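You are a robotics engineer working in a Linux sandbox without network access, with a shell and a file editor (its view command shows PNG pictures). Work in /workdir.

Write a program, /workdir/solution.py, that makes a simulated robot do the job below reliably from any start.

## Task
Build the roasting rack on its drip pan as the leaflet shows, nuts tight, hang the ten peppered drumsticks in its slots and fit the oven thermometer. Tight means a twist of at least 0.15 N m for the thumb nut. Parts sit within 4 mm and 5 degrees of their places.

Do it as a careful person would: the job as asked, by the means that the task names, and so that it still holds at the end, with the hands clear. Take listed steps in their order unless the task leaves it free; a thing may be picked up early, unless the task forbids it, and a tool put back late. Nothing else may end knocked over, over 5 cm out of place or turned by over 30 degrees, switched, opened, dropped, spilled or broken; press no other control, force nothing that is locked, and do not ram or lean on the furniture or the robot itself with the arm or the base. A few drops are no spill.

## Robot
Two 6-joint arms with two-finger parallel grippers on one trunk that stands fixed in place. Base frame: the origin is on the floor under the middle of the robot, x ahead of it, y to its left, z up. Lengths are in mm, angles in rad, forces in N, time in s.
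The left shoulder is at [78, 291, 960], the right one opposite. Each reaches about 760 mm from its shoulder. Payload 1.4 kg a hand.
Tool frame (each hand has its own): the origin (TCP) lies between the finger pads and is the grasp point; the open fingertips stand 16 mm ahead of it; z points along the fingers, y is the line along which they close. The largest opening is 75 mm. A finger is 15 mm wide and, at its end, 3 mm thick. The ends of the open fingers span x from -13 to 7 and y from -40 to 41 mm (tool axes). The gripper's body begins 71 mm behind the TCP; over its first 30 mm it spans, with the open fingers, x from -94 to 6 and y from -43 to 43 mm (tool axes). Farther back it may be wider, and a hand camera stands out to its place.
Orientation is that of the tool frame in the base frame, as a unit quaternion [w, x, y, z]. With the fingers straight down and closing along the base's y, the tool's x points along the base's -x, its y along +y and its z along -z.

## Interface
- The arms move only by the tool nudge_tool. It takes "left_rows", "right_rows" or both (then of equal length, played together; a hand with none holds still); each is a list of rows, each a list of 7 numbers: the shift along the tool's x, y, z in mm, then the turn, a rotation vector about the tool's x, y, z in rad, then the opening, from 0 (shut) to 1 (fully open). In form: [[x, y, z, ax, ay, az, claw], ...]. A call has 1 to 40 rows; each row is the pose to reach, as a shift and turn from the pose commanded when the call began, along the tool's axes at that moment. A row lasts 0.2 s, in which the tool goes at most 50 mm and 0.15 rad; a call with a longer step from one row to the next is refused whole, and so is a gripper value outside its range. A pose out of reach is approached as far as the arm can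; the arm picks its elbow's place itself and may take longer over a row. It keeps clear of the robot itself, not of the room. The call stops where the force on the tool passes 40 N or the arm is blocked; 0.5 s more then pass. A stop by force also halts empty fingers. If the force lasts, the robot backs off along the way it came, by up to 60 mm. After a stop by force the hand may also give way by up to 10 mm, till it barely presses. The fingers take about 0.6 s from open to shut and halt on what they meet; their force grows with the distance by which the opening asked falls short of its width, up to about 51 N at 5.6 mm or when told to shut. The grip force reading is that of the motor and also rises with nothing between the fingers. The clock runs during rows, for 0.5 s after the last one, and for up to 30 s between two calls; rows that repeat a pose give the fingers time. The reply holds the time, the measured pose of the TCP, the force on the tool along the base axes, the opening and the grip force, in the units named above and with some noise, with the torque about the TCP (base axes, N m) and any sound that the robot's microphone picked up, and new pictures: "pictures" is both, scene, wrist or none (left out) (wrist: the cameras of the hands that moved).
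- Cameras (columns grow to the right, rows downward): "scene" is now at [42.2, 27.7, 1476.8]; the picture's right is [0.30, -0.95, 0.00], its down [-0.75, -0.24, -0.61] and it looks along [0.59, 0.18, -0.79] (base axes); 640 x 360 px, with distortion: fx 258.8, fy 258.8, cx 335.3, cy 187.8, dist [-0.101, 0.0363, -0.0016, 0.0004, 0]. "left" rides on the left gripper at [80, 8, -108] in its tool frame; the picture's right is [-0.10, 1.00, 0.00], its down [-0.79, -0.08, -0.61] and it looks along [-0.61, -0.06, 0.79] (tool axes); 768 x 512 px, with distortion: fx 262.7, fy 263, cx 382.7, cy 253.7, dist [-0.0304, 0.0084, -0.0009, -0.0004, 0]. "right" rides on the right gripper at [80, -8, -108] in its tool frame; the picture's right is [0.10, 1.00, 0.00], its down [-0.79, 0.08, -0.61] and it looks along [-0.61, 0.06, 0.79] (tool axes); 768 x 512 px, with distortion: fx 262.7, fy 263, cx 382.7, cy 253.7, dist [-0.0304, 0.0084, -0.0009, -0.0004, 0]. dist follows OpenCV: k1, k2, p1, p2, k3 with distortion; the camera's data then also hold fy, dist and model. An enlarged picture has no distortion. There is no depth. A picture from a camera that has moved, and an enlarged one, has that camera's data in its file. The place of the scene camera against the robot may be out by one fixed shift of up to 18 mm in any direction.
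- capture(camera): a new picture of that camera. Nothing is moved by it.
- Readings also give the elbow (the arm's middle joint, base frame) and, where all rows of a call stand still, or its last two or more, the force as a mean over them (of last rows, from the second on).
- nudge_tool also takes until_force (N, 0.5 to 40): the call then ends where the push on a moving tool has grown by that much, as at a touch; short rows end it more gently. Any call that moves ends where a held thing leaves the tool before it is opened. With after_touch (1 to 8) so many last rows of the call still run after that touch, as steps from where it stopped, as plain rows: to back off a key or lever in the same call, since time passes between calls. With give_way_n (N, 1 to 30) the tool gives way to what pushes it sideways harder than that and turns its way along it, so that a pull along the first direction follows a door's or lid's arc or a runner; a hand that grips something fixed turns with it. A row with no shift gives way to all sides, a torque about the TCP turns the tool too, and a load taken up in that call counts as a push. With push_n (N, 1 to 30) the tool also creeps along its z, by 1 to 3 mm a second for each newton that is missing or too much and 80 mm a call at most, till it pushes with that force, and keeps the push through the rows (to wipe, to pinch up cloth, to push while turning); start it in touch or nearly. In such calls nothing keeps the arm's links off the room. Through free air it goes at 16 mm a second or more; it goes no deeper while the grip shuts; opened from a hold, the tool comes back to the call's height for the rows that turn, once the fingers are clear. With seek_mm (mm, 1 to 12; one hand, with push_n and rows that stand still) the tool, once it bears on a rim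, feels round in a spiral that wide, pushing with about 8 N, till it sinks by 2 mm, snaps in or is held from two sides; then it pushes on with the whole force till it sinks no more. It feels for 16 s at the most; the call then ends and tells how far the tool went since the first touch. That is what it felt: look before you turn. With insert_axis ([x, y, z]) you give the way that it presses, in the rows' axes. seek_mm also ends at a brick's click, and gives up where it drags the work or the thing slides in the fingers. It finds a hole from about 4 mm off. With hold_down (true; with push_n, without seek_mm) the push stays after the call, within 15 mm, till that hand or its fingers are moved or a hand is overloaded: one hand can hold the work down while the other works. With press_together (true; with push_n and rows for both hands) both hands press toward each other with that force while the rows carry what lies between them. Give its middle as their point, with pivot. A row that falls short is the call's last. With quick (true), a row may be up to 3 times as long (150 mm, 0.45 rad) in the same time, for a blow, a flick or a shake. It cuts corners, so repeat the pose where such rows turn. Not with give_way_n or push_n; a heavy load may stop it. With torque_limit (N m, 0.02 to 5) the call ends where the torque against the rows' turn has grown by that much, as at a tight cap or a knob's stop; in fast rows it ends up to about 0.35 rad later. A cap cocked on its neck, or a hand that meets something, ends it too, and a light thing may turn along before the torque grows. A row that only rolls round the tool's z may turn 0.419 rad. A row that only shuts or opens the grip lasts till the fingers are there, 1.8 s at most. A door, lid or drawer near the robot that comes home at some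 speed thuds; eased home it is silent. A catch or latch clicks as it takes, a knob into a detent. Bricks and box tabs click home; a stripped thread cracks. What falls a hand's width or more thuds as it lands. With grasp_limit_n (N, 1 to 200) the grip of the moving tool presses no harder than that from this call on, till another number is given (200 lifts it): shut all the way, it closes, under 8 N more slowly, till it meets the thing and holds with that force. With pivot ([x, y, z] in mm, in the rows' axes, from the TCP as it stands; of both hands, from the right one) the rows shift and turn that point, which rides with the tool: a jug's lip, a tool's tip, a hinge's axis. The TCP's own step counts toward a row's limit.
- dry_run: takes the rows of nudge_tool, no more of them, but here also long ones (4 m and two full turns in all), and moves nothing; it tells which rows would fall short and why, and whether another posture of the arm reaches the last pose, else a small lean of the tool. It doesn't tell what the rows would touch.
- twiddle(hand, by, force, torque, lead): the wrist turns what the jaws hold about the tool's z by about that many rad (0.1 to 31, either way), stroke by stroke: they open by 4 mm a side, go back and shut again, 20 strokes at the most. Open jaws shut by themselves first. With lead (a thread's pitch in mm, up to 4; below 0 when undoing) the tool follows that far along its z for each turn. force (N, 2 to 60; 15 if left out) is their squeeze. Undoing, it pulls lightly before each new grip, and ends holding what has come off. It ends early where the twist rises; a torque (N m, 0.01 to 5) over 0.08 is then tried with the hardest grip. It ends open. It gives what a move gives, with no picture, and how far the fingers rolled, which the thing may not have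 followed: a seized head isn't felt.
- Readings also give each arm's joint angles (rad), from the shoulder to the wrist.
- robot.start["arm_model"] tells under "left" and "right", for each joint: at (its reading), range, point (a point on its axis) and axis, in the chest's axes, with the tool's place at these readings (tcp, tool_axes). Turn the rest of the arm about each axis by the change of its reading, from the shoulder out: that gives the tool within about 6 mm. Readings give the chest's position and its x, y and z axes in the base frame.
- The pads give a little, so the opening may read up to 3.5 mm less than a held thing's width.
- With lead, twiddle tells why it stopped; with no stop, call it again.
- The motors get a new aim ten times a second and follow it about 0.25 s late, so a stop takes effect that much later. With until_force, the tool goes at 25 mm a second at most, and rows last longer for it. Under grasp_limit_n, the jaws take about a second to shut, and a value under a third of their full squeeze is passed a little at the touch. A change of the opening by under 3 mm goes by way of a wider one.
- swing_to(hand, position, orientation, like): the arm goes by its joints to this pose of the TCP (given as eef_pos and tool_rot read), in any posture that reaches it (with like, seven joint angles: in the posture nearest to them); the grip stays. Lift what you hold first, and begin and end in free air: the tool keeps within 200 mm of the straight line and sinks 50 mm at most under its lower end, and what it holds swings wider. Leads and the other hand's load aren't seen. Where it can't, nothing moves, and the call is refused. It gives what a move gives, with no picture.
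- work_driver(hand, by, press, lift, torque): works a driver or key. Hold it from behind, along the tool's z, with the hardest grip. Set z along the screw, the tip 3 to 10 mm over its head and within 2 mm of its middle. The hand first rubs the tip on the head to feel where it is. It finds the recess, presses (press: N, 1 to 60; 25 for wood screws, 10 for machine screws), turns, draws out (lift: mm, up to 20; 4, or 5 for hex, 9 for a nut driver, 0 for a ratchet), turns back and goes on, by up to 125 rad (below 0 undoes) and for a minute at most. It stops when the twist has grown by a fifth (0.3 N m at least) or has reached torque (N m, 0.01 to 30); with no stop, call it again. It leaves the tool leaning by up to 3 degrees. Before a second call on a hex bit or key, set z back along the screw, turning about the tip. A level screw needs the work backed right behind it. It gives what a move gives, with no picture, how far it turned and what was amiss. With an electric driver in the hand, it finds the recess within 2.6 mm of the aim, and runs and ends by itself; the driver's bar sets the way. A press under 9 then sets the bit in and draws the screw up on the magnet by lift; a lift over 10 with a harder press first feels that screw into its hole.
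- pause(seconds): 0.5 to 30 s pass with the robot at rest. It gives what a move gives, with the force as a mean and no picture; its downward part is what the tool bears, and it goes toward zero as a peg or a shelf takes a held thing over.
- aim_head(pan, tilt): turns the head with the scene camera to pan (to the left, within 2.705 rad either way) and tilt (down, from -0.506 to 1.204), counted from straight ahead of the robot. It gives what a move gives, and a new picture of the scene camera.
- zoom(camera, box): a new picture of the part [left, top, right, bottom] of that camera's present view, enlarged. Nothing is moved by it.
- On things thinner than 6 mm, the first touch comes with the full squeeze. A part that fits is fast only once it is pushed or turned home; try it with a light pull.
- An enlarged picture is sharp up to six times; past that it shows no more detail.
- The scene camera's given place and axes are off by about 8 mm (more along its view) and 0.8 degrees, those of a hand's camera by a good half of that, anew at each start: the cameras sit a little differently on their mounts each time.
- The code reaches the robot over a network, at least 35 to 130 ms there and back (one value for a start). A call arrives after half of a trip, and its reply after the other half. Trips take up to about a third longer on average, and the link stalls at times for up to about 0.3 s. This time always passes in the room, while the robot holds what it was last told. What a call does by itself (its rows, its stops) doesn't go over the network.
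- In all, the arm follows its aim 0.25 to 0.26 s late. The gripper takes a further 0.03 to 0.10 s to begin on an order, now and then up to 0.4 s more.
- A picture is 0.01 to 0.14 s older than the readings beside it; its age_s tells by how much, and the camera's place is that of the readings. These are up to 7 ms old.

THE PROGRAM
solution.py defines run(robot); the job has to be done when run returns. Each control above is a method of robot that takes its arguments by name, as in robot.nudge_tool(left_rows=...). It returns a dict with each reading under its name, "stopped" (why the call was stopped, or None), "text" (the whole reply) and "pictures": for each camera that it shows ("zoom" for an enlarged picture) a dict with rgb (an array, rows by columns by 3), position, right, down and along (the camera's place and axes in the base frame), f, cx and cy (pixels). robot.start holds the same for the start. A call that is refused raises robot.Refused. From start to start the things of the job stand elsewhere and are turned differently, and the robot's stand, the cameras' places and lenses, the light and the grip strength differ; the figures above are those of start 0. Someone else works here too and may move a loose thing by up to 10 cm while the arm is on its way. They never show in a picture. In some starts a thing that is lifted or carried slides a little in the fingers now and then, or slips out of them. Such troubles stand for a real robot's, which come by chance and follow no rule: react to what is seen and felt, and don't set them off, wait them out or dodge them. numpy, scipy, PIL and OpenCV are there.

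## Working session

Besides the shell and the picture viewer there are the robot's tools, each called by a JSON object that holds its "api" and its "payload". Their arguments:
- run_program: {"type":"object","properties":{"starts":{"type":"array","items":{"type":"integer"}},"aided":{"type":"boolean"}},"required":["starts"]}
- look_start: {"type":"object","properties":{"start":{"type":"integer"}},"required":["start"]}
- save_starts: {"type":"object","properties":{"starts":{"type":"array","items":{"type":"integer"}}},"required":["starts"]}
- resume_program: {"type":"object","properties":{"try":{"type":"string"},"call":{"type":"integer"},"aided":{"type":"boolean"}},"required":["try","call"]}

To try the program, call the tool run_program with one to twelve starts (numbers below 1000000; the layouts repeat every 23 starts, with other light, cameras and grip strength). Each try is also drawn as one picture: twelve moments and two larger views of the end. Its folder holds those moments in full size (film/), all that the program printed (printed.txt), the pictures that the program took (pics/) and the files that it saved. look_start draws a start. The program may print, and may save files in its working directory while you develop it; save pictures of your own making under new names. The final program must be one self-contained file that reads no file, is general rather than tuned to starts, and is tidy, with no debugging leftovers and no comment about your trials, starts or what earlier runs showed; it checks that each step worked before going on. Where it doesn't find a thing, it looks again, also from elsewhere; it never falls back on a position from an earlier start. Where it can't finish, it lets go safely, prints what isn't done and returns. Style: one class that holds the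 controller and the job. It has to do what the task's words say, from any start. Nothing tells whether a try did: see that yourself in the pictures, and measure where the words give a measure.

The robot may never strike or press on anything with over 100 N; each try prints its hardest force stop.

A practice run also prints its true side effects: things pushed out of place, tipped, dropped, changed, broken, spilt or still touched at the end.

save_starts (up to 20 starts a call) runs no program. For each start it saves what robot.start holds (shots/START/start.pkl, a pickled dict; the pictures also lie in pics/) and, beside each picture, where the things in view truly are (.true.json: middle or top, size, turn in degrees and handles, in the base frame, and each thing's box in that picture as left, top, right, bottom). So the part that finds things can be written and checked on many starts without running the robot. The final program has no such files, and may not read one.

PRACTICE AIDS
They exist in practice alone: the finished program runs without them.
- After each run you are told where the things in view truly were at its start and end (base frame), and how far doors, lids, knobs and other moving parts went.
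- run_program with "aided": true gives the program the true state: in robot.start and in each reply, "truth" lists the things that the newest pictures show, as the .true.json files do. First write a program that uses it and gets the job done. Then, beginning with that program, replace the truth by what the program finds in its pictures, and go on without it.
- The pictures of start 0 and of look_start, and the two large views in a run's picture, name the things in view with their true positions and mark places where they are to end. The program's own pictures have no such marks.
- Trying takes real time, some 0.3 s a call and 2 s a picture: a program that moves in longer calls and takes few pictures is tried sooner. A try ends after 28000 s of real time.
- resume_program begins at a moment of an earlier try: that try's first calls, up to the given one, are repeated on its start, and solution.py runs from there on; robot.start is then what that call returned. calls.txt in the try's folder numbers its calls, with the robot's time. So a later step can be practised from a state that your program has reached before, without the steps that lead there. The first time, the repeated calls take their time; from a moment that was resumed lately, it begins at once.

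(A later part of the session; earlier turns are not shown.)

```bash
cd /workdir; cat src/b_vis.py src/c_parts.py
```

```text
# Edges are arrays of rows (x, y, z, and the edge's direction there).

def line_edges(start, end, count):
    start, end = np.array(start, float), np.array(end, float)
    along = (np.arange(count)[:, None] + 0.5) / count
    return np.hstack([start + (end - start) * along, np.tile((end - start) / np.linalg.norm(end - start), (count, 1))])


def polygon_edges(corners, z, step):
    corners = np.c_[corners, np.full(len(corners), z)]
    return np.vstack([line_edges(a, b, max(1, round(np.linalg.norm(b - a) / step)))
                      for a, b in zip(corners, np.roll(corners, -1, 0))])


def arc_edges(centre, radius, angles):
    outward = np.c_[np.cos(angles), np.sin(angles), np.zeros(len(angles))]
    return np.hstack([centre + radius * outward, np.cross(UP, outward)])


def ring_edges(centre, radius, count):
    return arc_edges(centre, radius, np.arange(count) * 2 * np.pi / count)


def rectangle_edges(centre, half, step, rounding=0):
    """The anticlockwise outline of a level rectangle."""
    edges = []
    for k in range(4):
        a, b = half if k % 2 == 0 else half[::-1]
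        side = [line_edges((a, rounding - b, 0), (a, b - rounding, 0), max(2, round(2 * (b - rounding) / step)))]
        if rounding:
            side.append(arc_edges((a - rounding, b - rounding, 0), rounding, np.array([15, 45, 75]) * DEG))
        edges.append(edges_at(frame(centre, spin(2, k * np.pi / 2)), np.vstack(side)))
    return np.vstack(edges)


def edges_at(pose, edges):
    return np.concatenate([placed(pose, edges[:, :3]), edges[:, 3:] @ np.swapaxes(pose[..., :3, :3], -1, -2)], -1)


def faces(eye, edges):
    """For an anticlockwise level outline: where the wall under it faces the eye."""
    return ((eye - edges[:, :3]) * np.cross(edges[:, 3:], UP)).sum(1) > 0


def plate_outline(step):
    """The plate's top face, with its middle at the origin."""
    side = [(-158, -70)]
    for x in SLOTS[::-1]:
        side += [(x - 13.5, -70), (x - 9, -62), (x - 9, -34), (x + 9, -34), (x + 9, -62), (x + 13.5, -70)]
    side = np.array(side + [(158, -70)])
    return polygon_edges(np.vstack([side, -side]), 0, step)


def camera_pose(picture):
    axes = np.array([picture["right"], picture["down"], picture["along"]], float).T
    return frame(picture["position"], Rotation.from_matrix(axes).as_matrix())


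def make_view(picture, pose, gains=1.0):
    """An undistorted picture with its camera, and a soft copy with these gains on its colours."""
    image, focal = np.ascontiguousarray(picture["rgb"]), picture["f"]
    centre = np.array([picture["cx"], picture["cy"]], float)
    if picture.get("dist") is not None:
        ideal = np.array([[focal, 0, centre[0]], [0, focal, centre[1]], [0, 0, 1]])
        lens = ideal.copy()
        lens[1, 1] = picture.get("fy", focal)
        image = cv2.undistort(image, lens, np.array(picture["dist"], float), None, ideal)
    return Record(image=image, soft=cv2.GaussianBlur(image * np.float32(gains), (0, 0), 0.8), focal=focal, centre=centre,
                  pose=pose, scale=max(1, focal / 263) ** 0.7, mask=np.zeros(image.shape[:2], np.uint8))


def project(view, points):
    local = (points - view.pose[:3, 3]) @ view.pose[:3, :3]
    return view.centre + view.focal * local[..., :2] / np.maximum(local[..., 2:], 1e-3)


def sample(image, pixels):
    flat = np.clip(pixels, -9, 9999).reshape(-1, 2).astype(np.float32)
    rows = np.resize(flat, (len(flat) // 1000 + 1, 1000, 2))
    values = cv2.remap(image, rows, None, cv2.INTER_LINEAR, borderMode=cv2.BORDER_REPLICATE)
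    return values.reshape((-1,) + image.shape[2:])[:len(flat)].reshape(pixels.shape[:-1] + image.shape[2:])


def in_view(view, pixels, border=3):
    height, width = view.image.shape[:2]
    inside = ((pixels > border) & (pixels < np.array([width, height]) - 1 - border)).all(-1)
    return inside if view.mask is None else inside & (sample(view.mask, pixels) == 0)


def project_edges(view, edges):
    """The pixels of edges, and unit normals that point to their right as seen in the picture."""
    pixels = project(view, edges[..., :3])
    along = project(view, edges[..., :3] + 0.3 * edges[..., 3:]) - pixels
    return pixels, unit(along)[..., ::-1] * [-1, 1]


def thinned(view, edges):
    """The edges in view, without those that crowd together in the picture."""
    pixels = project(view, edges[:, :3])
    first = np.unique(pixels // 5, axis=0, return_index=True)[1]
    return edges[first[in_view(Record(image=view.image, mask=None), pixels[first], -40)]]


def match_edges(view, edges, reach):
    """For each edge, the strongest step in colour within reach of it."""
    reach = np.ceil(reach * view.scale)
    pixels, normals = project_edges(view, edges)
    seen = in_view(view, pixels, reach + 2)
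    offsets = np.arange(-reach - 1, reach + 1.01, 0.5)
    across = pixels[:, None] + offsets[:, None] * normals[:, None]
    profile = sum(sample(view.soft, across + k * normals[:, None, ::-1] * [1, -1]) for k in (-1.5, 0, 1.5)) / 3
    steps, offsets = np.linalg.norm(profile[:, 2:] - profile[:, :-2], axis=2), offsets[1:-1]
    best = np.clip(np.argmax(steps * np.exp(-0.5 * (offsets / reach) ** 2), 1), 1, len(offsets) - 2)
    before, peak, after = (steps[np.arange(len(best)), best + k] for k in (-1, 0, 1))
    offset = offsets[best] + 0.5 * np.clip(0.5 * (before - after) / np.minimum(before - 2 * peak + after, -1e-6), -1, 1)
    return pixels + normals * offset[:, None], normals, seen, seen & (peak > 4) & (np.abs(offset) < reach - 0.5)


def fit_edges(views, shape, spread, reaches=(6, 3, 2), start=None):
    """Finds the parameters at which shape(parameters, view) lies on the edges in the views.

    The spread is that of the parameters about zero, as deviations or as a covariance."""
    spread = np.asarray(spread, float)
    covariance = spread if spread.ndim == 2 else np.diag(spread ** 2)
    prior, probes = np.linalg.inv(covariance), np.diag(np.sqrt(np.diag(covariance)) * 1e-3)
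    values = np.zeros(len(prior)) if start is None else np.array(start, float)
    for reach in reaches:
        matches = [match_edges(view, shape(values, view), reach) for view in views]

        def misses(at):
            return np.concatenate([((project(view, shape(at, view)[:, :3]) - pixels) * normals).sum(1)[found] / view.scale
                                   for view, (pixels, normals, _, found) in zip(views, matches)])

        miss = misses(values)
        slopes = np.array([(misses(values + probe) - miss) / probe.sum() for probe in probes]).T
        step = np.zeros(len(values))
        for width in np.geomspace(reach / 2, max(0.3, reach / 6), 6):
            weights = 1 / (1 + ((miss + slopes @ step) / width) ** 2) / (0.1 + len(miss) / 200)
            information = slopes.T @ (slopes * weights[:, None])
            step = -np.linalg.solve(information + prior, slopes.T @ (weights * miss) + prior @ values)
        values = values + step
    hits = int((np.abs(miss + slopes @ step) < 0.9).sum())
    return Record(values=values, covariance=np.linalg.inv(information + prior), hits=hits,
                  share=hits / max(1, sum(match[2].sum() for match in matches)))


def redness(view):
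    """A picture that is light on the mat, and dark on wood, which is more yellow, and on grey."""
    return 500 * np.clip(cv2.GaussianBlur(np.log(view.soft + 10) @ np.float32([1, -2, 1]), (0, 0), 1), 0.1, 0.3)[..., None]


def finger_edges(opening):
    """The outline of both fingers as the hand's camera sees it, in the tool frame."""
    edges = np.vstack([line_edges((6.3, 2.3, 15), (7, 7.4, -14.4), 10)[:-1], line_edges((7, 7.4, -14.4), (8.2, 23.5, -54.7), 12)[1:-3],
                       line_edges((7, 0.25, 14.8), (-5.6, -0.3, 16.2), 4), line_edges((-5.6, -0.3, 16.2), (-41, 1.2, -25), 14)[1:],
                       [[6.1, 1.8, 15.4, 0, 1, 0]]]) + [0, opening / 2, 0, 0, 0, 0]
    return np.vstack([edges, edges * [1, -1, 1, 1, -1, 1]])


def edge_field(image, blur):
    """Where a picture has steps in colour, and their direction as a doubled angle."""
    down, across = np.gradient(image, axis=(0, 1))
    strength = (down ** 2 + across ** 2).sum(2) + 64
    field = np.dstack([(across ** 2 - down ** 2).sum(2) / strength, 2 * (across * down).sum(2) / strength])
    return cv2.GaussianBlur(field, (0, 0), blur)


def edge_scores(view, field, edges):
    """For stacks of edges: how much of each stack lies along steps in colour."""
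    scores = []
    for part in np.array_split(edges, len(edges) // 2000 + 1):
        pixels, normals = project_edges(view, part)
        doubled = np.stack([normals[..., 0] ** 2 - normals[..., 1] ** 2, 2 * normals[..., 0] * normals[..., 1]], -1)
        scores.append(((sample(field, pixels) * doubled).sum(-1) * in_view(view, pixels)).mean(-1))
    return np.concatenate(scores)


def cover(mask, view, centres, radii):
    """Marks what these balls hide."""
    depths = (centres - view.pose[:3, 3]) @ view.pose[:3, 2]
    for pixel, radius in zip(project(view, centres[depths > 0]), (view.focal * radii / np.maximum(depths, 30))[depths > 0]):
        cv2.circle(mask, tuple(int(v) for v in np.clip(pixel, -5000, 5000)), int(radius), 255, -1)
    return mask

# The parts. Each has its z axis along its length, pointing up once it is fitted.

def leg_edges(eye, step):
    corners = np.array([[1, 1], [-1, 1], [-1, -1], [1, -1]]) * LEG_HALF
    edges = [line_edges((*corner, 0), (*corner, LEG_LENGTH), int(30 / step) + 2) for corner in corners
             if ((eye[:2] - corner) * corner > 0).any()]
    for z, shows in ((0, eye[2] < 0), (LEG_LENGTH, eye[2] > LEG_LENGTH)):
        end = rectangle_edges((0, 0, z), (LEG_HALF, LEG_HALF), step)
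        edges.append(end[faces(eye, end) | shows])
    tip = LEG_LENGTH + STUD_LENGTH
    stud = turned_edges(((LEG_LENGTH + 2, 2.9), (tip, 2.9)), eye, step, ((tip, 2.9),))
    return np.vstack(edges + [stud])


def turned_edges(profile, eye, step, rings):
    """What shows from the eye of a turned shape: the outline of its (height, radius) profile, and these rings."""
    heights, radii = np.array(profile, float).T
    edges = [np.zeros((0, 6))] + [ring_edges((0, 0, z), radius, int(6 * radius / step) + 4) for z, radius in rings]
    for (low, inner), (high, outer) in zip(profile, profile[1:]):
        cosine = (inner + (eye[2] - low) * (outer - inner) / max(high - low, 1e-3)) / max(np.hypot(*eye[:2]), 1e-3)
        if high - low > 1 and abs(cosine) < 1:
            for angle in np.arctan2(eye[1], eye[0]) + np.array([-1, 1]) * np.arccos(cosine):
                outward = np.array([np.cos(angle), np.sin(angle), 0])
                edges.append(line_edges(inner * outward + low * UP, outer * outward + high * UP, int((high - low) / step) + 1))
    edges = np.vstack(edges)
    sight = eye - edges[:, :3]
    passed = edges[:, None, :3] + (sight / np.linalg.norm(sight, axis=1)[:, None])[:, None] * np.geomspace(1.5, 110, 22)[:, None]
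    width = np.interp(passed[..., 2], heights, radii, left=0, right=0)
    hidden = (np.hypot(passed[..., 0], passed[..., 1]) < width - 0.3) & (passed[..., 2] < heights[-1] - 0.1)
    return edges[~hidden.any(1)]


def turned(profile, rings, flatness=1.0):
    """The outline function of a turned shape, which may be flattened along its x axis."""
    sizes = np.array([flatness, 1, 1])
    return lambda eye, step: turned_edges(profile, eye / sizes, step, rings) * np.tile(sizes, 2)


def plate_edges(eye, step):
    outline = plate_outline(3 * step)
    boss = turned_edges(((0, BOSS_RADIUS), (BOSS_HEIGHT, BOSS_RADIUS)), eye, step, ((BOSS_HEIGHT, BOSS_RADIUS),))
    return np.vstack([outline[~faces(eye, outline)], boss] + [ring_edges((*corner, 0), 4, 10) for corner in CORNERS])


def golden(colour):
    return colour[..., 2] < 0.42 * colour[..., 1]


def grey(colour):
    return (colour[..., 1] > 0.85 * colour[..., 0]) & (colour[..., 2] > 0.85 * colour[..., 1])


def pale(colour):
    bright = colour[..., 1] > 0.6 * np.percentile(colour[..., 1], 99)
    return bright & (colour[..., 1] > 0.75 * colour[..., 0]) & (colour[..., 2] > 0.73 * colour[..., 1])


def red(colour):
    return (colour[..., 1] < 0.75 * colour[..., 0]) & (colour[..., 2] > 0.8 * colour[..., 1])


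def holds_on(solids, grips, spins=(0,)):
    """Ways to hold a part, as tool poses in its frame, in runs of leans from 0 to 350 degrees.

    A grip is: which solid, the height on the axis, the width there, how far ahead of the TCP it lies, a cost,
    and, for a grip on the part's two ends, the degrees by which the jaws are tilted."""
    rows, about, lean = grid(np.arange(len(grips)), np.array(spins) * DEG, np.arange(0, 360, 10) * DEG)
    solid, height, width, depth, cost, tilt = np.array([(*grip, 0)[:6] for grip in grips], float)[rows].T
    tools = frame(height[:, None] * UP, spin(0, tilt * DEG) @ pointing(about, lean)) @ frame(-depth[:, None] * UP)
    for k, tool in enumerate(tools):
        balls = gripper_balls("left", width[k] + 3)
        others = [box(frame((0, 0, z)), half, radius) for j, (z, half, radius) in enumerate(solids) if j != solid[k]]
        own = [box(frame((0, 0, z)), half, radius) for z, half, radius in solids]
        centres = placed(tool, balls[:, :3])
        gaps = np.where(balls[:, 2] < -60, distances(centres, own) - 4, distances(centres, others)) - balls[:, 3]
        cost[k] += np.inf if gaps.min() < 2 else 0
    return Record(tools=tools, heights=height, widths=width, costs=cost)


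def planned(part, hold, tool, end, place, final):
    """A move: a part is taken at a tool pose and brought, at another, to a place. The holds of both hands are counted through."""
    holds = part.kind.holds
    hand, hold = divmod(hold, len(holds.costs))
    return Record(part=part, hand=HANDS[hand], height=holds.heights[hold], width=holds.widths[hold],
                  tool=tool, end=end, place=place, final=final)


def kind_of(name, solids, grips=((0, 0, 0, 0, 0),), spins=(0,), **traits):
    usual = dict(count=1, alike=24, landmark=0, squeeze=200, lift=40, play=0.04, depth=16, hover=16)
    return Record(name=name, solids=solids, holds=holds_on(solids, grips, spins), **{**usual, **traits})


# outline: its edges as seen from a place. solids: swollen boxes (height of the middle, half sizes, swelling).
# tint: a colour that makes up the share 'tinted' within reach of the height 'middle' on its axis; busy: the reach
# within which it shows edges. rests: the tilts, in degrees, at which it can lie, with the height of that middle and
# the headings that look different; wobble: how far off such a tilt it may be. alike: into how many like sectors a
# turn about its axis falls. landmark: one in how many of its edges helps to place a camera while it is loose.
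# squeeze and lift: the force and the height with which it is picked up; play: how far it may turn in the fingers.
# depth: how far it slips into its place; hover: the gap from which it is lined up. doubt: the spread of its pose once it is in its place.
LEG = kind_of("leg", count=4, outline=leg_edges, solids=((75, (6, 6, 75), 0.5), (156, (0, 0, 7), 2)),
              tint=grey, middle=148, reach=6, tinted=0.2, busy=5, landmark=1,
              rests=((0, 148, range(0, 90, 15)), (90, 6, range(0, 360, 5))), wobble=0.008, alike=4,
              grips=((0, 115, 12, 6, 0), (0, 100, 12, 11, 0.5)), weight=0.15, lift=56,
              depth=SOCKET_TOP - PAN_FLOOR, hover=24, doubt=(1.2, 1.2, 2, 0.008, 0.008, 0.02))
PLATE = kind_of("plate", outline=plate_edges, solids=((-1.5, (156, 68, 0), 2), (12, (0, 0, 4), 12)),
                tint=grey, middle=0, reach=60, tinted=0.75, busy=8, landmark=1,
                rests=((0, 14, range(0, 180, 3)),), wobble=0.008, alike=2,
                grips=((1, 16, 24, 6, 0),), spins=range(0, 180, 45), weight=0.8, doubt=(0.7, 0.7, 2, 0.012, 0.012, 0.005))
NUT = kind_of("nut", count=4, solids=((7.5, (4, 4, 0), 8),),
              outline=turned(((0, 7), (5, 7), (5, 11.7), (14, 11.7), (15, 11)), ((0, 3.2), (0, 7), (5.5, 11.7), (15, 11), (15, 3.2))),
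              tint=golden, middle=10, reach=10, tinted=0.06, busy=8,
              rests=((0, 10, [0]), (90, 12, range(0, 360, 20)), (180, 5, [0]), (43, 12, range(0, 360, 20))), wobble=0.04,
              grips=((0, 10, 24, 9, 0), (0, 10, 24, 11.5, 1.2), (0, 10, 24, 14, 3), (0, 7.5, 15, 9, 4, 90), (0, 7.5, 15, 9, 4, -90)),
              weight=0.03, depth=6.7, doubt=(0.6, 0.6, 1.5, 0.003, 0.003, 0.01))
DRUMSTICK = kind_of("drumstick", count=10,
                    outline=turned(((-114, 8), (-108, 16.7), (-98, 21.4), (-86, 23.4), (-74, 22.2), (-62, 18.7), (-48, 14), (-34, 9.5),
                                    (-22, 7.4), (-8, 6.9), (-1, 7), (0, 11), (3.5, 14.2), (11.7, 14.2), (16, 10.5)),
                                   ((-114, 8), (0, 11), (16, 10.5)), 0.855),
                    solids=((8, (4, 4, 0), 9), (-20, (0, 0, 16), 7), (-55, (0, 0, 5), 15), (-86, (0, 0, 5), 22)),
                    tint=pale, middle=-80, reach=12, tinted=0.5, busy=16, landmark=5,
                    rests=((93, 18.5, range(0, 360, 6)),), wobble=0.02,
                    grips=((0, KNUCKLE, 28, 8, 0),), weight=0.1, squeeze=4.5, lift=6, play=0.12, doubt=(2.5, 2.5, 0.4, 0.012, 0.012, 0.25))
THERMOMETER = kind_of("thermometer", solids=((33, (0, 0, 31), 2.5), (73, (13, 13, 0), 7)),
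                      outline=turned(((0, 0.5), (4, 2), (66, 2), (68, 22), (80, 22)), ((68, 22), (80, 22))),
                      tint=grey, middle=73, reach=22, tinted=0.05, busy=14,
                      rests=((72, 23, range(0, 360, 8)), (90, 22, range(0, 360, 8)), (180, 7, [0]), (63, 28, range(0, 360, 8)),
                             (160, 13, range(0, 360, 30))), wobble=0.05,
                      grips=((1, 74, 44, 6, 0), (1, 74, 44, 12, 0.8), (0, 45, 4, 9, 0.5), (0, 20, 4, 9, 1)), weight=0.04, lift=80,
                      depth=STEM_LENGTH, hover=12, doubt=(0.8, 0.8, 2.5, 0.02, 0.02, 0.01))
POST = kind_of("post", outline=turned(((0, 12), (70, 12)), ((70, 12), (70, 3.5))), solids=((32, (3, 3, 28), 10),),
               tint=red, middle=68, reach=8, tinted=0.3, busy=8, landmark=3, rests=((0, 68, [0]),), wobble=0.005)

# The leaflet's steps: each part with its place on the pan.
STEPS = ([(LEG, (*corner, PAN_FLOOR)) for corner in CORNERS] + [(PLATE, (0, 0, PLATE_TOP))]
         + [(NUT, (*corner, PLATE_TOP)) for corner in CORNERS]
         + [(DRUMSTICK, (x, y, PLATE_TOP)) for y in (SLOT_SEAT, -SLOT_SEAT) for x in SLOTS]
         + [(THERMOMETER, (0, 0, PLATE_TOP + BOSS_HEIGHT - STEM_LENGTH))])


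def resting_spread(kind):
    return np.diag([3.5, 3.5, 1.0, kind.wobble, kind.wobble, 0.07]) ** 2


def part_edges(kind, pose, eye, step):
    return edges_at(pose, kind.outline(placed(inverse(pose), [eye])[0], step))


def part_boxes(kind, pose):
    return [box(pose @ frame((0, 0, z)), half, radius) for z, half, radius in kind.solids]


def part_balls(kind, pose):
    balls = []
    for z, half, radius in kind.solids:
        slim = max(half[:2]) < 8
        spans = [np.zeros(1) if slim and axis < 2 else np.linspace(-size, size, int(np.ceil(size / (6 if slim else 14))) + 1)
                 for axis, size in enumerate(half)]
        centres = placed(pose, np.array(grid(*spans)).T + z * UP)
        balls.append(np.c_[centres, np.full(len(centres), radius + slim * 1.2 * half[0])])
    return np.vstack(balls)


def surroundings(kind, pose, margin):
    """Points that enclose a part, with a margin."""
    balls = part_balls(kind, pose)
    return (balls[:, None, :3] + np.vstack([np.eye(3), -np.eye(3)]) * (balls[:, None, 3:] + margin)).reshape(-1, 3)


def knuckle_of(poses):
    return poses[..., :3, 3] + KNUCKLE * poses[..., :3, 2]


def hanging(knuckles, across):
    """The poses of drumsticks that swing down from their knuckles about these axes."""
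    forward = unit(np.cross(across, UP))
    axes = np.stack([forward, across, np.cross(forward, across)], -1)
    return frame(knuckles - KNUCKLE * axes[..., 2], axes)


def knuckle_holds(knuckles, headings, leans):
    return frame(knuckles, pointing(headings, leans)) @ frame((0, 0, -8))


def nut_holds(nut, headings, lean):
    """Tool poses round an upright nut, at which the fingertips stay just above its underside."""
    return frame(nut[:3, 3] + (5 + 7 * np.cos(lean) + 8 * np.sin(lean)) * UP, pointing(headings, lean)) @ frame((2, 0, -9))


def middle_of(kind, poses):
    return poses[..., :3, 3] + kind.middle * poses[..., :3, 2]


def posed(kind, middles, axes):
    return frame(middles - kind.middle * axes[..., 2], axes)


def moved_about_middle(kind, pose, change):
    return posed(kind, middle_of(kind, pose) + change[..., :3], turn(change[..., 3:]) @ pose[..., :3, :3])


def pose_scores(view, field, kind, poses, step=5):
    """How well the part, at each of these poses, explains edges in the view."""
    eyes = ((view.pose[:3, 3] - poses[:, :3, 3])[:, None] @ poses[:, :3, :3])[:, 0]
    sectors = np.round(5 * eyes / np.linalg.norm(eyes, axis=1)[:, None]) @ [1, 16, 256]
    scores = np.zeros(len(poses))
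    for sector in np.unique(sectors):
        group = sectors == sector
        scores[group] = edge_scores(view, field, edges_at(poses[group], kind.outline(eyes[group].mean(0), step)))
    return scores


def fit_part(views, kind, pose, spread, boxes=(), reaches=(5, 3, 2)):
    """Fits a part's pose, of which the spread is given about its middle, to its edges in the views."""
    outlines = {}
    for view in views:
        edges = kind.outline(placed(inverse(pose), [view.pose[:3, 3]])[0], 2.5)
        outlines[id(view)] = edges[in_sight(view.pose[:3, 3], placed(pose, edges[:, :3]), boxes)]
    fit = fit_edges(views, lambda change, view: edges_at(moved_about_middle(kind, pose, change), outlines[id(view)]), spread, reaches)
    fit.pose = moved_about_middle(kind, pose, fit.values)
    return fit


def apart(kind, poses, scores, gap, most):
    """The best poses, no two of which are alike."""
    ends = np.hstack([middle_of(kind, poses), 30 * poses[:, :3, 2]])
    chosen, scores = [], scores.copy()
    while len(chosen) < most and scores.max(initial=-1) > 0:
        chosen.append(np.argmax(scores))
        scores[np.linalg.norm(ends - ends[chosen[-1]], axis=1) < gap] = -1
    return poses[chosen]


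def search(view, kind, spots, rests, random, most):
    """Parts that rest in these ways at any of these spots on the ground, as fits, the best first."""
    if not len(spots):
        return []
    scale = view.focal / np.median(np.linalg.norm(spots - view.pose[:3, 3], axis=1))
    field, shown = edge_field(view.soft, max(1, 0.9 * scale)), view.mask == 0
    tinted = cv2.GaussianBlur((kind.tint(view.soft + 4) & shown).astype(np.float32), (0, 0), kind.reach * scale / 2)
    busy = cv2.GaussianBlur(np.linalg.norm(field, axis=2) * shown, (0, 0), kind.busy * scale)
    likely = ((tinted > kind.tinted) & (busy > 0.03 + 0.5 / kind.busy)).astype(np.uint8)
    poses = []
    for tilt, height, headings in rests:
        pixels = project(view, spots + height * UP)
        middles = spots[(sample(likely, pixels) > 0) & in_view(view, pixels)] + height * UP
        poses += [posed(kind, middles, spin(2, heading * DEG) @ spin(1, tilt * DEG)) for heading in headings]
    poses = np.concatenate(poses)
    if not len(poses):
        return []
    poses = apart(kind, poses, pose_scores(view, edge_field(view.soft, 2 * scale), kind, poses, 9), 14, 6 * most + 24)
    for size in (1, 0.5):
        tried = moved_about_middle(kind, poses[:, None], size * random.normal(size=(len(poses), 40, 6)) * [2, 2, 0, 0, 0, 0.05])
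        scores = pose_scores(view, field, kind, tried.reshape(-1, 4, 4)).reshape(-1, 40)
        poses = tried[np.arange(len(poses)), scores.argmax(1)]
    fits = [fit_part([view], kind, pose, resting_spread(kind), (), (3, 2, 2)) for pose in apart(kind, poses, scores.max(1), 10, 2 * most + 6)]
    for fit in fits:
        fit.score = pose_scores(view, field, kind, fit.pose[None], 2.5)[0]
    return sorted(fits, key=lambda fit: -fit.score)


def refit(view, kind, pose, spread, boxes, random):
    """Fits a part that should be near a pose, also if it is some way off."""
    fit = fit_part([view], kind, pose, spread, boxes)
    for stages in (((2, 3), (0.8, 2), (0.4, 1.2)), ((5, 5), (2, 3), (0.8, 2), (0.4, 1.2))):
        if fit.share < 0.85:
            changes = np.zeros((1, 6))
            for size, blur in stages:
                changes = changes[random.integers(len(changes), size=800)] + size * random.multivariate_normal(np.zeros(6), spread, 800)
                scores = pose_scores(view, edge_field(view.soft, blur * view.scale), kind, moved_about_middle(kind, pose, changes))
                changes = changes[np.argsort(-scores)[:20]]
            second = fit_part([view], kind, moved_about_middle(kind, pose, changes[0]), 2 * spread, boxes, (4, 3, 2))
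            fit = second if second.share > fit.share + 0.07 else fit
    return fit


def finger_boxes(opening):
    """The fingers, in the tool frame."""
    return [block((back, side * (opening / 2 + 1) - (side < 0) * thick, low), (7, side * (opening / 2 + 1) + (side > 0) * thick, high))
            for side in (-1, 1) for low, high, back, thick in ((0, 15, -12, 3), (-15, 0, -25, 6), (-40, -15, -45, 12))]


UNSEEN = ("ground", "pan", "leaflet", "robot", "unexplored")
FIXTURES = UNSEEN + ("holders", "sockets")
```

```bash
cd /workdir; cat src/e_look.py src/f_find.py
```

```text
    # Looking

    def landmarks(self, eye):
        """The edges of the kit that show from this place."""
        mat = rectangle_edges((0, 0, MAT_TOP), MAT_HALF, 14, 18)
        mat[faces(eye, mat), 2] = TABLE_TOP + 2
        rim = rectangle_edges((0, 0, PAN_RIM), PAN_HALF, 10, 12)
        sockets = [rectangle_edges((*corner, SOCKET_TOP), (10.5, 10.5), 5) for corner in CORNERS]
        fixed = np.vstack([mat[np.abs(mat[:, 1]) > 100], edges_at(self.pan, np.vstack([rim[~faces(eye, rim)]] + sockets))])
        edges = [fixed[in_sight(eye, fixed[:, :3], self.boxes(skip=UNSEEN))]]
        for part in self.parts:
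            if part.pose is not None and part.kind.landmark:
                outline = part_edges(part.kind, part.pose, eye, 4)[::part.kind.landmark]
                edges.append(outline[in_sight(eye, outline[:, :3], self.boxes(skip=UNSEEN + (part,)))])
        return np.vstack(edges)

    def covered(self, camera, view):
        """The view, with what the robot and its load hide of it masked out."""
        for hand, arm in self.arms.items():
            frames = self.shoulder(hand) @ np.array(link_frames(self.joints(hand)))
            groups = ARM_BALLS + ((1, balls_along((0, 0, 0), (0, 0, 264), 45, 7)), (6, gripper_balls(hand, arm.width)))
            if camera == hand:
                groups = ((6, gripper_balls(hand, arm.width)[:-7]),)
                if arm.part is not None:
                    groups += ((6, part_balls(arm.part.kind, inverse(frames[6]) @ self.held(hand))),)
            for link, balls in groups if camera in (hand, "scene") else ():
                cover(view.mask, view, placed(frames[link], balls[:, :3]), balls[:, 3] + 4)
        return view

    def picture(self, hand):
        picture = self.call("capture", camera=hand)["pictures"][hand]
        self.arms[hand].read = camera_pose(picture) @ inverse(self.arms[hand].mount)
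        return self.covered(hand, make_view(picture, self.camera(hand), self.gains[hand]))

    def balance(self, camera, views):
        """Takes the colour cast out of a camera's pictures, by the colour of the mat."""
        border = rectangle_edges((0, 0, MAT_TOP), np.subtract(MAT_HALF, 10), 6, 10)[:, :3]
        border = border[np.abs(border[:, 1]) > 110]
        colours = np.vstack([sample(view.soft, project(view, border))[in_view(view, project(view, border))] for view in views]) + 1
        self.gains[camera] = self.gains[camera] * np.clip(MAT_COLOUR / np.median(colours / colours[:, 1:2], 0), 0.8, 1.25)

    def zoomed(self, camera, view, middle, half):
        size = np.array(view.image.shape[1::-1], float)
        middle = np.clip(middle, half, size - half)
        window = [int(v) for v in np.r_[middle - half, middle + half]]
        picture = self.call("zoom", camera=camera, box=window)["pictures"]["zoom"]
        return self.covered(camera, make_view(picture, view.pose, self.gains[camera]))

    def enlarged(self, camera, view, points, most=5.0):
        """An enlarged picture of these points, from a camera that has not moved since the view."""
        size = np.array(view.image.shape[1::-1], float)
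        pixels = project(view, np.asarray(points, float))
        half = size / 2 * np.clip((np.ptp(pixels, axis=0) / size).max(), 1 / most, 0.9)
        return self.zoomed(camera, view, (pixels.min(0) + pixels.max(0)) / 2, half)

    def panorama(self, points):
        """A sharp picture of these points from the head, joined from enlarged ones."""
        view, times = self.survey(points)[0], 3.6
        size = np.array(view.image.shape[1::-1], float)
        pixels = project(view, np.asarray(points, float))
        low, high = np.maximum(pixels.min(0), 0), np.minimum(pixels.max(0), size)
        counts = np.ceil((high - low) * times / size * 1.05)
        focal, centre = view.focal * times, (view.centre - low) * times
        image = cv2.warpAffine(view.image, np.c_[times * np.eye(2), -low * times], tuple(int(v) for v in (high - low) * times))
        for tile in np.array(grid(*map(np.arange, counts))).T:
            part = self.zoomed("scene", view, low + (high - low) * (tile + 0.5) / counts, size / 2 / times)
            ratio = focal / part.focal
            cv2.warpAffine(part.image, np.c_[ratio * np.eye(2), centre - ratio * part.centre], image.shape[1::-1], image,
                           cv2.INTER_LINEAR, cv2.BORDER_TRANSPARENT)
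        picture = {"rgb": image, "f": focal, "cx": centre[0], "cy": centre[1]}
        return self.covered("scene", make_view(picture, view.pose, self.gains["scene"]))

    def learn_errors(self, hand, slopes, fit):
        """Takes over a fit of some quantities that depend on the arm's errors by these slopes."""
        arm = self.arms[hand]
        expected = slopes @ arm.covariance @ slopes.T
        gain = arm.covariance @ slopes.T @ np.linalg.inv(expected)
        arm.errors = arm.errors + gain @ fit.values
        arm.covariance = arm.covariance - gain @ (expected - fit.covariance) @ gain.T

    def rough_matches(self, view, edges, spread):
        """A few changes of a camera's pose that put the edges about where the red of the mat ends."""
        best, edges = np.zeros((1, 6)), edges[::len(edges) // 200 + 1]
        for share, blur in ((1.2, 9), (0.45, 5), (0.2, 3), (0.1, 2)):
            changes = best[self.random.integers(len(best), size=4000)]
            changes = changes + share * self.random.multivariate_normal(np.zeros(6), spread, 4000)
            poses = frame(view.pose[:3, 3] + changes[:, :3], turn(changes[:, 3:]) @ view.pose[:3, :3])
            scores = edge_scores(view, edge_field(redness(view), blur), edges_at(view.pose @ inverse(poses), edges))
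            best = changes[np.argsort(-scores)[:40]]
        return best[:12:3]

    def look(self, hand):
        """A picture from a hand, matched to the kit; the match corrects the model of the arm."""
        arm = self.arms[hand]
        view = self.picture(hand)
        joints = self.motor_joints(hand)
        if arm.seen_at is not None:
            kept = np.ones(len(arm.errors))
            kept[PASSING] = np.exp(-0.05 - 2 * np.abs(joints - arm.seen_at).max())
            arm.errors = arm.errors * kept
            arm.covariance = arm.covariance * np.outer(kept, kept) + np.diag((1 - kept ** 2) * ERROR_PRIOR[1] ** 2)
        arm.seen_at = joints
        pose = view.pose = self.camera(hand)
        slopes = np.array([difference(self.camera(hand, arm.errors + 1e-4 * probe), pose) / 1e-4
                           for probe in np.eye(len(arm.errors))]).T
        spread = slopes @ arm.covariance @ slopes.T
        doubt = np.sqrt(np.trace(spread[3:, 3:]) + np.trace(spread[:3, :3]) / 250 ** 2)
        edges = thinned(view, self.landmarks(pose[:3, 3]))

        def attempt(covariance, start, reaches):
            return fit_edges([view], lambda change, _: edges_at(pose @ inverse(nudged(pose, change)), edges),
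                             slopes @ covariance @ slopes.T, reaches, start)

        fit = attempt(arm.covariance, None, (5, 3, 2))
        if doubt > 1.0 * DEG:
            fits = [attempt(arm.covariance, start, (7, 5, 3, 2, 2)) for start in self.rough_matches(view, edges, spread)]
            fit = max([fit] + fits, key=lambda each: each.hits)
        elif fit.share < 0.72:
            wider = arm.covariance.copy()
            wider[PASSING, PASSING] += np.diag(3 * ERROR_PRIOR[1, PASSING]) ** 2
            second = attempt(wider, None, (12, 8, 5, 3, 2))
            if second.hits > max(45, 1.15 * fit.hits) and second.share > 0.55:
                fit, arm.covariance = second, wider
        view.matched = fit.hits >= 35 and fit.share > 0.5
        if view.matched:
            self.learn_errors(hand, slopes, fit)
            view.pose = self.camera(hand)
        return view

    def find_site(self):
        """Finds the mat and the pan with the head camera."""
        for pan, tilt in ((0, 1.0), (0.25, 0.95), (-0.25, 0.95)):
            picture = self.call("aim_head", pan=pan, tilt=tilt)["pictures"]["scene"]
            view = make_view(picture, camera_pose(picture), self.gains["scene"])
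            x, y, yaw = grid(np.arange(300, 620, 8), np.arange(-240, 240, 8), np.arange(-12, 13, 2) * DEG)
            sites = frame(np.c_[x, y, 0 * x], spin(2, yaw))
            edges = self.landmarks(np.array([-400, 0, HEAD[2]]))
            site = sites[np.argmax(edge_scores(view, edge_field(redness(view), 3), edges_at(sites, edges[::2])))]
            edges = self.landmarks(placed(inverse(site), [view.pose[:3, 3]])[0])
            level = site @ frame((0, 0, MAT_TOP))
            fit = fit_edges([view], lambda change, _: edges_at(nudged(level, change) @ frame((0, 0, -MAT_TOP)), edges),
                            [20, 20, 12, 0.7 * DEG, 0.7 * DEG, 3 * DEG], (8, 5, 3, 2, 2))
            if fit.share > 0.5:
                self.site = nudged(site, fit.values * [1, 1, 0, 0, 0, 1])
                self.head_error = frame((0, 0, MAT_TOP)) @ inverse(nudged(level, fit.values)) @ self.site
                view.pose = self.head_error @ inverse(self.site) @ view.pose
                self.balance("scene", [view])
                return
        raise Trouble("the mat with the pan is not in sight")

    def survey(self, points):
        """Turns the head to some points. Gives a plain and an enlarged picture, both matched to the kit."""
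        way = placed(self.site, [np.mean(points, 0)])[0] - HEAD
        picture = self.call("aim_head", pan=float(np.arctan2(way[1], way[0])),
                            tilt=float(min(1.2, np.arctan2(-way[2], np.hypot(*way[:2])))))["pictures"]["scene"]
        read = inverse(self.site) @ camera_pose(picture)
        pose = self.head_error @ read
        views = [self.covered("scene", make_view(picture, pose, self.gains["scene"]))]
        views.append(self.enlarged("scene", views[0], points))
        landmarks = self.landmarks(pose[:3, 3])
        shown = {id(view): thinned(view, landmarks) for view in views}

        def pushed(change):
            return frame((*change[6:8], 0), spin(2, change[8]))

        def shape(change, view):
            edges = shown[id(view)]
            on_pan = (np.abs(edges[:, :2] - self.pan[:2, 3]) < np.add(PAN_HALF, 15)).all(1)
            return edges_at(pose @ inverse(nudged(pose, change)), np.where(on_pan[:, None], edges_at(pushed(change), edges), edges))

        fit = fit_edges(views, shape, [3, 3, 3, 0.3 * DEG, 0.3 * DEG, 0.3 * DEG, 2, 2, 0.7 * DEG], (5, 3, 2, 2))
        if fit.hits >= 40:
            views[0].pose = views[1].pose = nudged(pose, fit.values)
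            self.head_error = views[0].pose @ inverse(read)
            if np.linalg.norm(fit.values[6:] * [1, 1, 150]) > 2.5:
                self.move_pan(pushed(fit.values))
        return views

    def move_pan(self, motion):
        """Records that the pan, with all that is fitted on it, has been pushed by this motion."""
        self.pan = motion @ self.pan
        for part in self.parts:
            if part.fitted:
                part.pose = motion @ part.pose
        (x, y), low = PAN_HALF, TABLE_TOP
        self.obstacles["pan"] = ([block((-x, -y, low), (x, y, PAN_FLOOR), self.pan)]
                                 + [block((-x, side - 2, low), (x, side + 2, PAN_RIM), self.pan) for side in (2 - y, y - 2)]
                                 + [block((end - 2, -y, low), (end + 2, y, PAN_RIM), self.pan) for end in (2 - x, x - 2)])
        self.obstacles["sockets"] = [block((*corner - 10.5, low), (*corner + 10.5, SOCKET_TOP), self.pan) for corner in CORNERS]

    def calibrate(self, hand):
        """Shows the kit to a hand's camera from several postures, then finds the fingers in its pictures."""
        arm, inward = self.arms[hand], MIRROR[hand]
        way = -self.shoulder(hand)[:2, 3]
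        self.set_jaws(hand, FULL_OPENING)
        for attempt in range(3):
            arm.errors, arm.covariance, views = ERROR_PRIOR[0].copy(), np.diag(ERROR_PRIOR[1] ** 2), []
            for aside, out, height, lean, roll, tilt in np.roll(VIEWPOINTS, attempt, 0):
                heading = np.arctan2(way[1], way[0]) - inward * aside * DEG
                origin = self.shoulder(hand)[:3, 3] * [1, 1, 0] + (out * np.cos(heading), out * np.sin(heading), height)
                pose = frame(origin, pointing(heading, lean * DEG) @ spin(0, inward * tilt * DEG) @ spin(2, -inward * roll * DEG))
                if self.strain(hand, pose[None, None], self.boxes(), FULL_OPENING, least=5)[0] < np.inf:
                    self.travel(hand, pose)
                    views.append(self.look(hand))
            if sum(view.matched for view in views) >= max(4, len(views) - 1) and self.find_fingers(hand, views):
                self.balance(hand, views)
                return
        raise Trouble("the %s hand's camera could not be matched to the kit" % hand)

    def find_fingers(self, hand, views):
        arm = self.arms[hand]
        mount, edges = nudged(arm.mount, arm.errors[MOUNT]), finger_edges(arm.width)
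        views = [Record(**{**vars(view), "pose": mount, "mask": None}) for view in views]
        shifts = np.array(grid(*[np.arange(-9, 9.1, 1.2)] * 3)).T
        start = shifts[np.argmax(sum(edge_scores(view, edge_field(view.soft, 1.5), edges_at(frame(-shifts), edges)) for view in views))]
        fit = fit_edges(views, lambda change, _: edges_at(mount @ inverse(nudged(mount, change)), edges),
                        arm.covariance[MOUNT, MOUNT], (3, 2, 2), np.r_[start, 0, 0, 0])
        if fit.share > 0.5:
            self.learn_errors(hand, np.eye(len(arm.errors))[MOUNT], fit)
        return fit.share > 0.5

    # Finding the parts

    def known(self, kind, fitted=False):
        return [part for part in self.parts if part.kind is kind and part.fitted == fitted and part.pose is not None]

    def missing(self, kind):
        return kind.count - sum(part.kind is kind for part in self.parts)

    def occupant(self, kind, goal, fitted=True):
        """The part of this kind that stands at a goal, if any."""
        return next((part for part in self.known(kind, fitted)
                     if part.pose[2, 2] > 0.9 and np.linalg.norm(part.pose[:3, 3] - goal[:3, 3]) < 26), None)

    def forget(self, parts):
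        self.parts = [part for part in self.parts if not any(part is other for other in parts)]

    def ground(self, low, high, step=4.0):
        """Spots on whatever a part can lie on, between two corners."""
        x, y = grid(*(np.arange(max(low[k], TABLE[0][k]), min(high[k], TABLE[1][k]), step) for k in (0, 1)))

        def within(half):
            return (np.abs(x) < half[0]) & (np.abs(y) < half[1])

        spots = np.c_[x, y, np.select([within(PAN_HALF), within(MAT_HALF)], [PAN_FLOOR, MAT_TOP], TABLE_TOP)]
        if self.known(PLATE, fitted=True):
            spots = np.vstack([spots, spots[within(PLATE_HALF)] * [1, 1, 0] + PLATE_TOP * UP])
        return spots[distances(spots + 20 * UP, self.obstacles["leaflet"]) > 0]

    def unexplained(self, view, but):
        """The view with the pan's edges and the parts on record, but for these, masked out."""
        walls = np.vstack([rectangle_edges((0, 0, z), np.subtract(PAN_HALF, inward), 4, 10)
                           for z, inward in ((PAN_RIM, 1), (PAN_RIM - 8, 3), (PAN_FLOOR, 7), (MAT_TOP, 2))])
        balls = np.vstack([np.c_[walls[:, :3], np.full(len(walls), 4.5)], np.c_[CORNERS, np.full((4, 2), (770, 18))]])
        balls = balls[in_sight(view.pose[:3, 3], balls[:, :3], self.plate_boxes())]
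        balls[:, :3] = placed(self.pan, balls[:, :3])
        for part in self.parts:
            if part.pose is not None and not any(part is other for other in but) and not (part.kind is PLATE and part.fitted):
                balls = np.vstack([balls, part_balls(part.kind, part.pose) + [0, 0, 0, 3 + 12 * (part.kind is PLATE)]])
        return Record(**{**vars(view), "mask": cover(view.mask.copy(), view, balls[:, :3], balls[:, 3])})

    def plate_boxes(self):
        return [each for plate in self.known(PLATE, fitted=True) for each in part_boxes(PLATE, plate.pose)]

    def sighted(self, view, kind, spots, rests, most, but=()):
        """Fits of parts in a view that are neither on record, but for these, nor in each other's way."""
        others, found = self.boxes(skip=FIXTURES + tuple(but)), []
        spots = spots[in_sight(view.pose[:3, 3], spots + 12 * UP, self.plate_boxes())]
        view = self.unexplained(view, tuple(but) + (tuple(self.known(POST)) if kind is LEG else ()))
        for fit in search(view, kind, spots, rests, self.random, most):
            balls = part_balls(kind, fit.pose)
            if fit.score > 0.33 and fit.share > 0.55 and (distances(balls[:, :3], others) > 0.4 * balls[:, 3]).all():
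                found.append(fit)
                others = others + part_boxes(kind, fit.pose)
        return found[:most]

    def take_stock(self, view, kind, spots):
        """Puts the missing parts of a kind that a view shows on record."""
        for rests in (kind.rests[:1], kind.rests) if kind is LEG else (kind.rests,):
            for fit in self.sighted(view, kind, spots, rests, self.missing(kind)) if self.missing(kind) else ():
                self.parts.append(Record(kind=kind, pose=fit.pose, fitted=False, tight=False))

    def overview(self, kinds):
        """Looks over the table with the head, for the missing parts of these kinds."""
        self.park()
        view = self.panorama(corners_of((*np.subtract(TABLE[0], 25), TABLE_TOP), (*TABLE[1], TABLE_TOP + 40)))
        for kind in kinds:
            spots = self.ground(*TABLE)
            for name, spot in self.vain_spots:
                spots = spots[(np.linalg.norm(spots[:, :2] - spot[:2], axis=1) > 20) | (name != kind.name)]
            self.take_stock(view, kind, spots)

    def aim_hand(self, point, aside=0.0):
        """Brings a hand's camera to where it sees a point from about this far aside; returns that hand, if any."""
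        turned_by, lean, distance = grid(np.arange(-90, 91, 15) * DEG, np.arange(-20, 50, 15) * DEG, (200, 260, 320))
        options = []
        for hand in HANDS:
            way = point - self.shoulder(hand)[:3, 3]
            eyes = self.arms[hand].mount[:3, 3] + distance[:, None] * np.array([-0.35, 0, 0.94])
            tools = frame(point, pointing(np.arctan2(way[1], way[0]) + turned_by, lean)) @ frame(-eyes)
            costs = self.strain(hand, tools[:, None], self.boxes(), FULL_OPENING, least=7.9)
            costs += 2 * np.abs(turned_by - aside) + np.abs(lean) + distance / 200 + np.linalg.norm(way) / 300
            options.append((costs.min(), hand, tools[costs.argmin()]))
        cost, hand, tool = min(options, key=lambda option: option[0])
        if cost == np.inf:
            return None
        self.park(but=hand)
        self.arms[hand].opening = FULL_OPENING
        self.travel(hand, tool)
        return hand

    def find(self, kinds):
        """Looks for the missing parts of these kinds: with the head, then with the hands from all sides."""
        if any(self.missing(kind) for kind in kinds):
            self.overview(kinds)
        for y, x, aside in zip(*grid((-430, -200, 0, 200, 430), (150, -90), (-0.8, 0.8))):
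            hand = any(self.missing(kind) for kind in kinds) and self.aim_hand(np.array([x, y, MAT_TOP]), aside)
            if hand:
                view = self.look(hand)
                for kind in kinds:
                    self.take_stock(view, kind, self.ground((x - 170, y - 170), (x + 170, y + 170)))

    def close_look(self, hand, part):
        """Finds a part again from the hand above it; False if it is not near its place on record."""
        kind, view, middle = part.kind, self.look(hand), middle_of(part.kind, part.pose)
        near = self.enlarged(hand, view, surroundings(kind, part.pose, 14))
        fits = [refit(near, kind, part.pose, resting_spread(kind), self.boxes(skip=UNSEEN + (part,)), self.random)]
        if kind in (NUT, THERMOMETER):
            spots = self.ground(middle - 14, middle + 14, 2)
            fits += search(near, kind, spots[np.abs(spots[:, 2] - middle[2]) < 45], kind.rests, self.random, 1)
        scores = pose_scores(near, edge_field(near.soft, near.scale), kind, np.array([fit.pose for fit in fits]), 2.5)
        fit = fits[np.argmax(scores + [fit.share for fit in fits])]
        if fit.share > 0.55:
            part.pose = fit.pose
            return True
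        for fit in self.sighted(view, kind, self.ground(middle - 130, middle + 130), kind.rests, 1, but=(part,)):
            part.pose = fit.pose
            return False
        self.vain_spots.append((kind.name, middle))
        self.forget([part])
        raise Trouble("a %s is no longer where it was" % kind.name)

    def sight_plate(self, view, pose, doubt):
        """Fits the plate in a new picture from the head, which has not moved since the view; the doubt is that of its height."""
        near = self.enlarged("scene", view, placed(pose, corners_of((-170, -85, 0), (170, 85, 0))))
        return refit(near, PLATE, pose, np.diag([3, 3, doubt, doubt / 150, doubt / 150, 0.03]) ** 2, (), self.random)

    def check_hold(self, hand):
        """Measures how the part lies between the fingers."""
        self.check_grip(hand)
        arm = self.arms[hand]
        kind, view = arm.part.kind, self.look(hand)
        tool, fingers = self.tool(hand), finger_boxes(arm.width)
        hold = inverse(tool) @ self.held(hand)
        near = self.enlarged(hand, view, surroundings(kind, tool @ hold, 22 if kind is LEG else 10))
        near = Record(**{**vars(near), "pose": inverse(tool) @ view.pose, "mask": None})
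        # The part can slide along the pads, most of all downward, and turn about the point where they meet it.
        lever = middle_of(kind, hold) - [0, 0, 8]
        slopes = np.block([[np.eye(3), np.cross(np.eye(3), lever).T], [np.zeros((3, 3)), np.eye(3)]])
        spread = slopes @ np.diag([1.5, 0.7, 1.5, 0.012, kind.play, 0.02]) ** 2 @ slopes.T
        fit = refit(near, kind, hold, spread, fingers, self.random)
        for slip in range(-6, 28 if kind is LEG else 10, 3) if fit.share < 0.85 else ():
            slipped = fit_part([near], kind, shifted(hold, -slip * tool[2, :3] * [1, 0, 1]), spread, fingers)
            fit = slipped if slipped.share > fit.share + 0.06 else fit
        if fit.share > 0.45:
            arm.hold = fit.pose
        return fit

    def sight_fitted(self, part, camera, view):
        """Fits a part that should be in its place, from a camera that has not moved since the view."""
        kind = part.kind
        near = self.enlarged(camera, view, surroundings(kind, part.pose, 12))
        return refit(near, kind, part.pose, np.diag(kind.doubt) ** 2, self.boxes(skip=UNSEEN + (part,)), self.random)

    def rack_view(self):
        self.park()
        return self.survey(placed(self.pan, corners_of((-170, -95, PAN_FLOOR), (170, 95, PLATE_TOP + 20))))[0]

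    def confirm(self, part, goal, camera, view=None):
        """Makes sure that a part is in its place; what one camera doubts, the other kind of camera settles."""
        kind = part.kind

        def miss(fit):
            offset = (fit.pose[:3, 3] - goal[:3, 3]) * [1, 1, kind is not NUT]
            return np.linalg.norm(offset) if fit.share > 0.5 else np.inf

        fit = self.sight_fitted(part, camera, view or self.look(camera))
        if miss(fit) > PLACE_TOLERANCE:
            other = "scene" if camera in HANDS else self.aim_hand(placed(part.pose, [kind.holds.heights[0] * UP])[0])
            if other:
                fit = min(fit, self.sight_fitted(part, other, self.rack_view() if other == "scene" else self.look(other)), key=miss)
        if miss(fit) == np.inf:
            self.forget([part])
            raise Trouble("a %s is not in its place" % kind.name)
        if miss(fit) > PLACE_TOLERANCE and kind is not NUT:
            part.pose, part.fitted = fit.pose, False
            raise Trouble("a %s sits %.1f mm off its place" % (kind.name, miss(fit)))
        return fit
```

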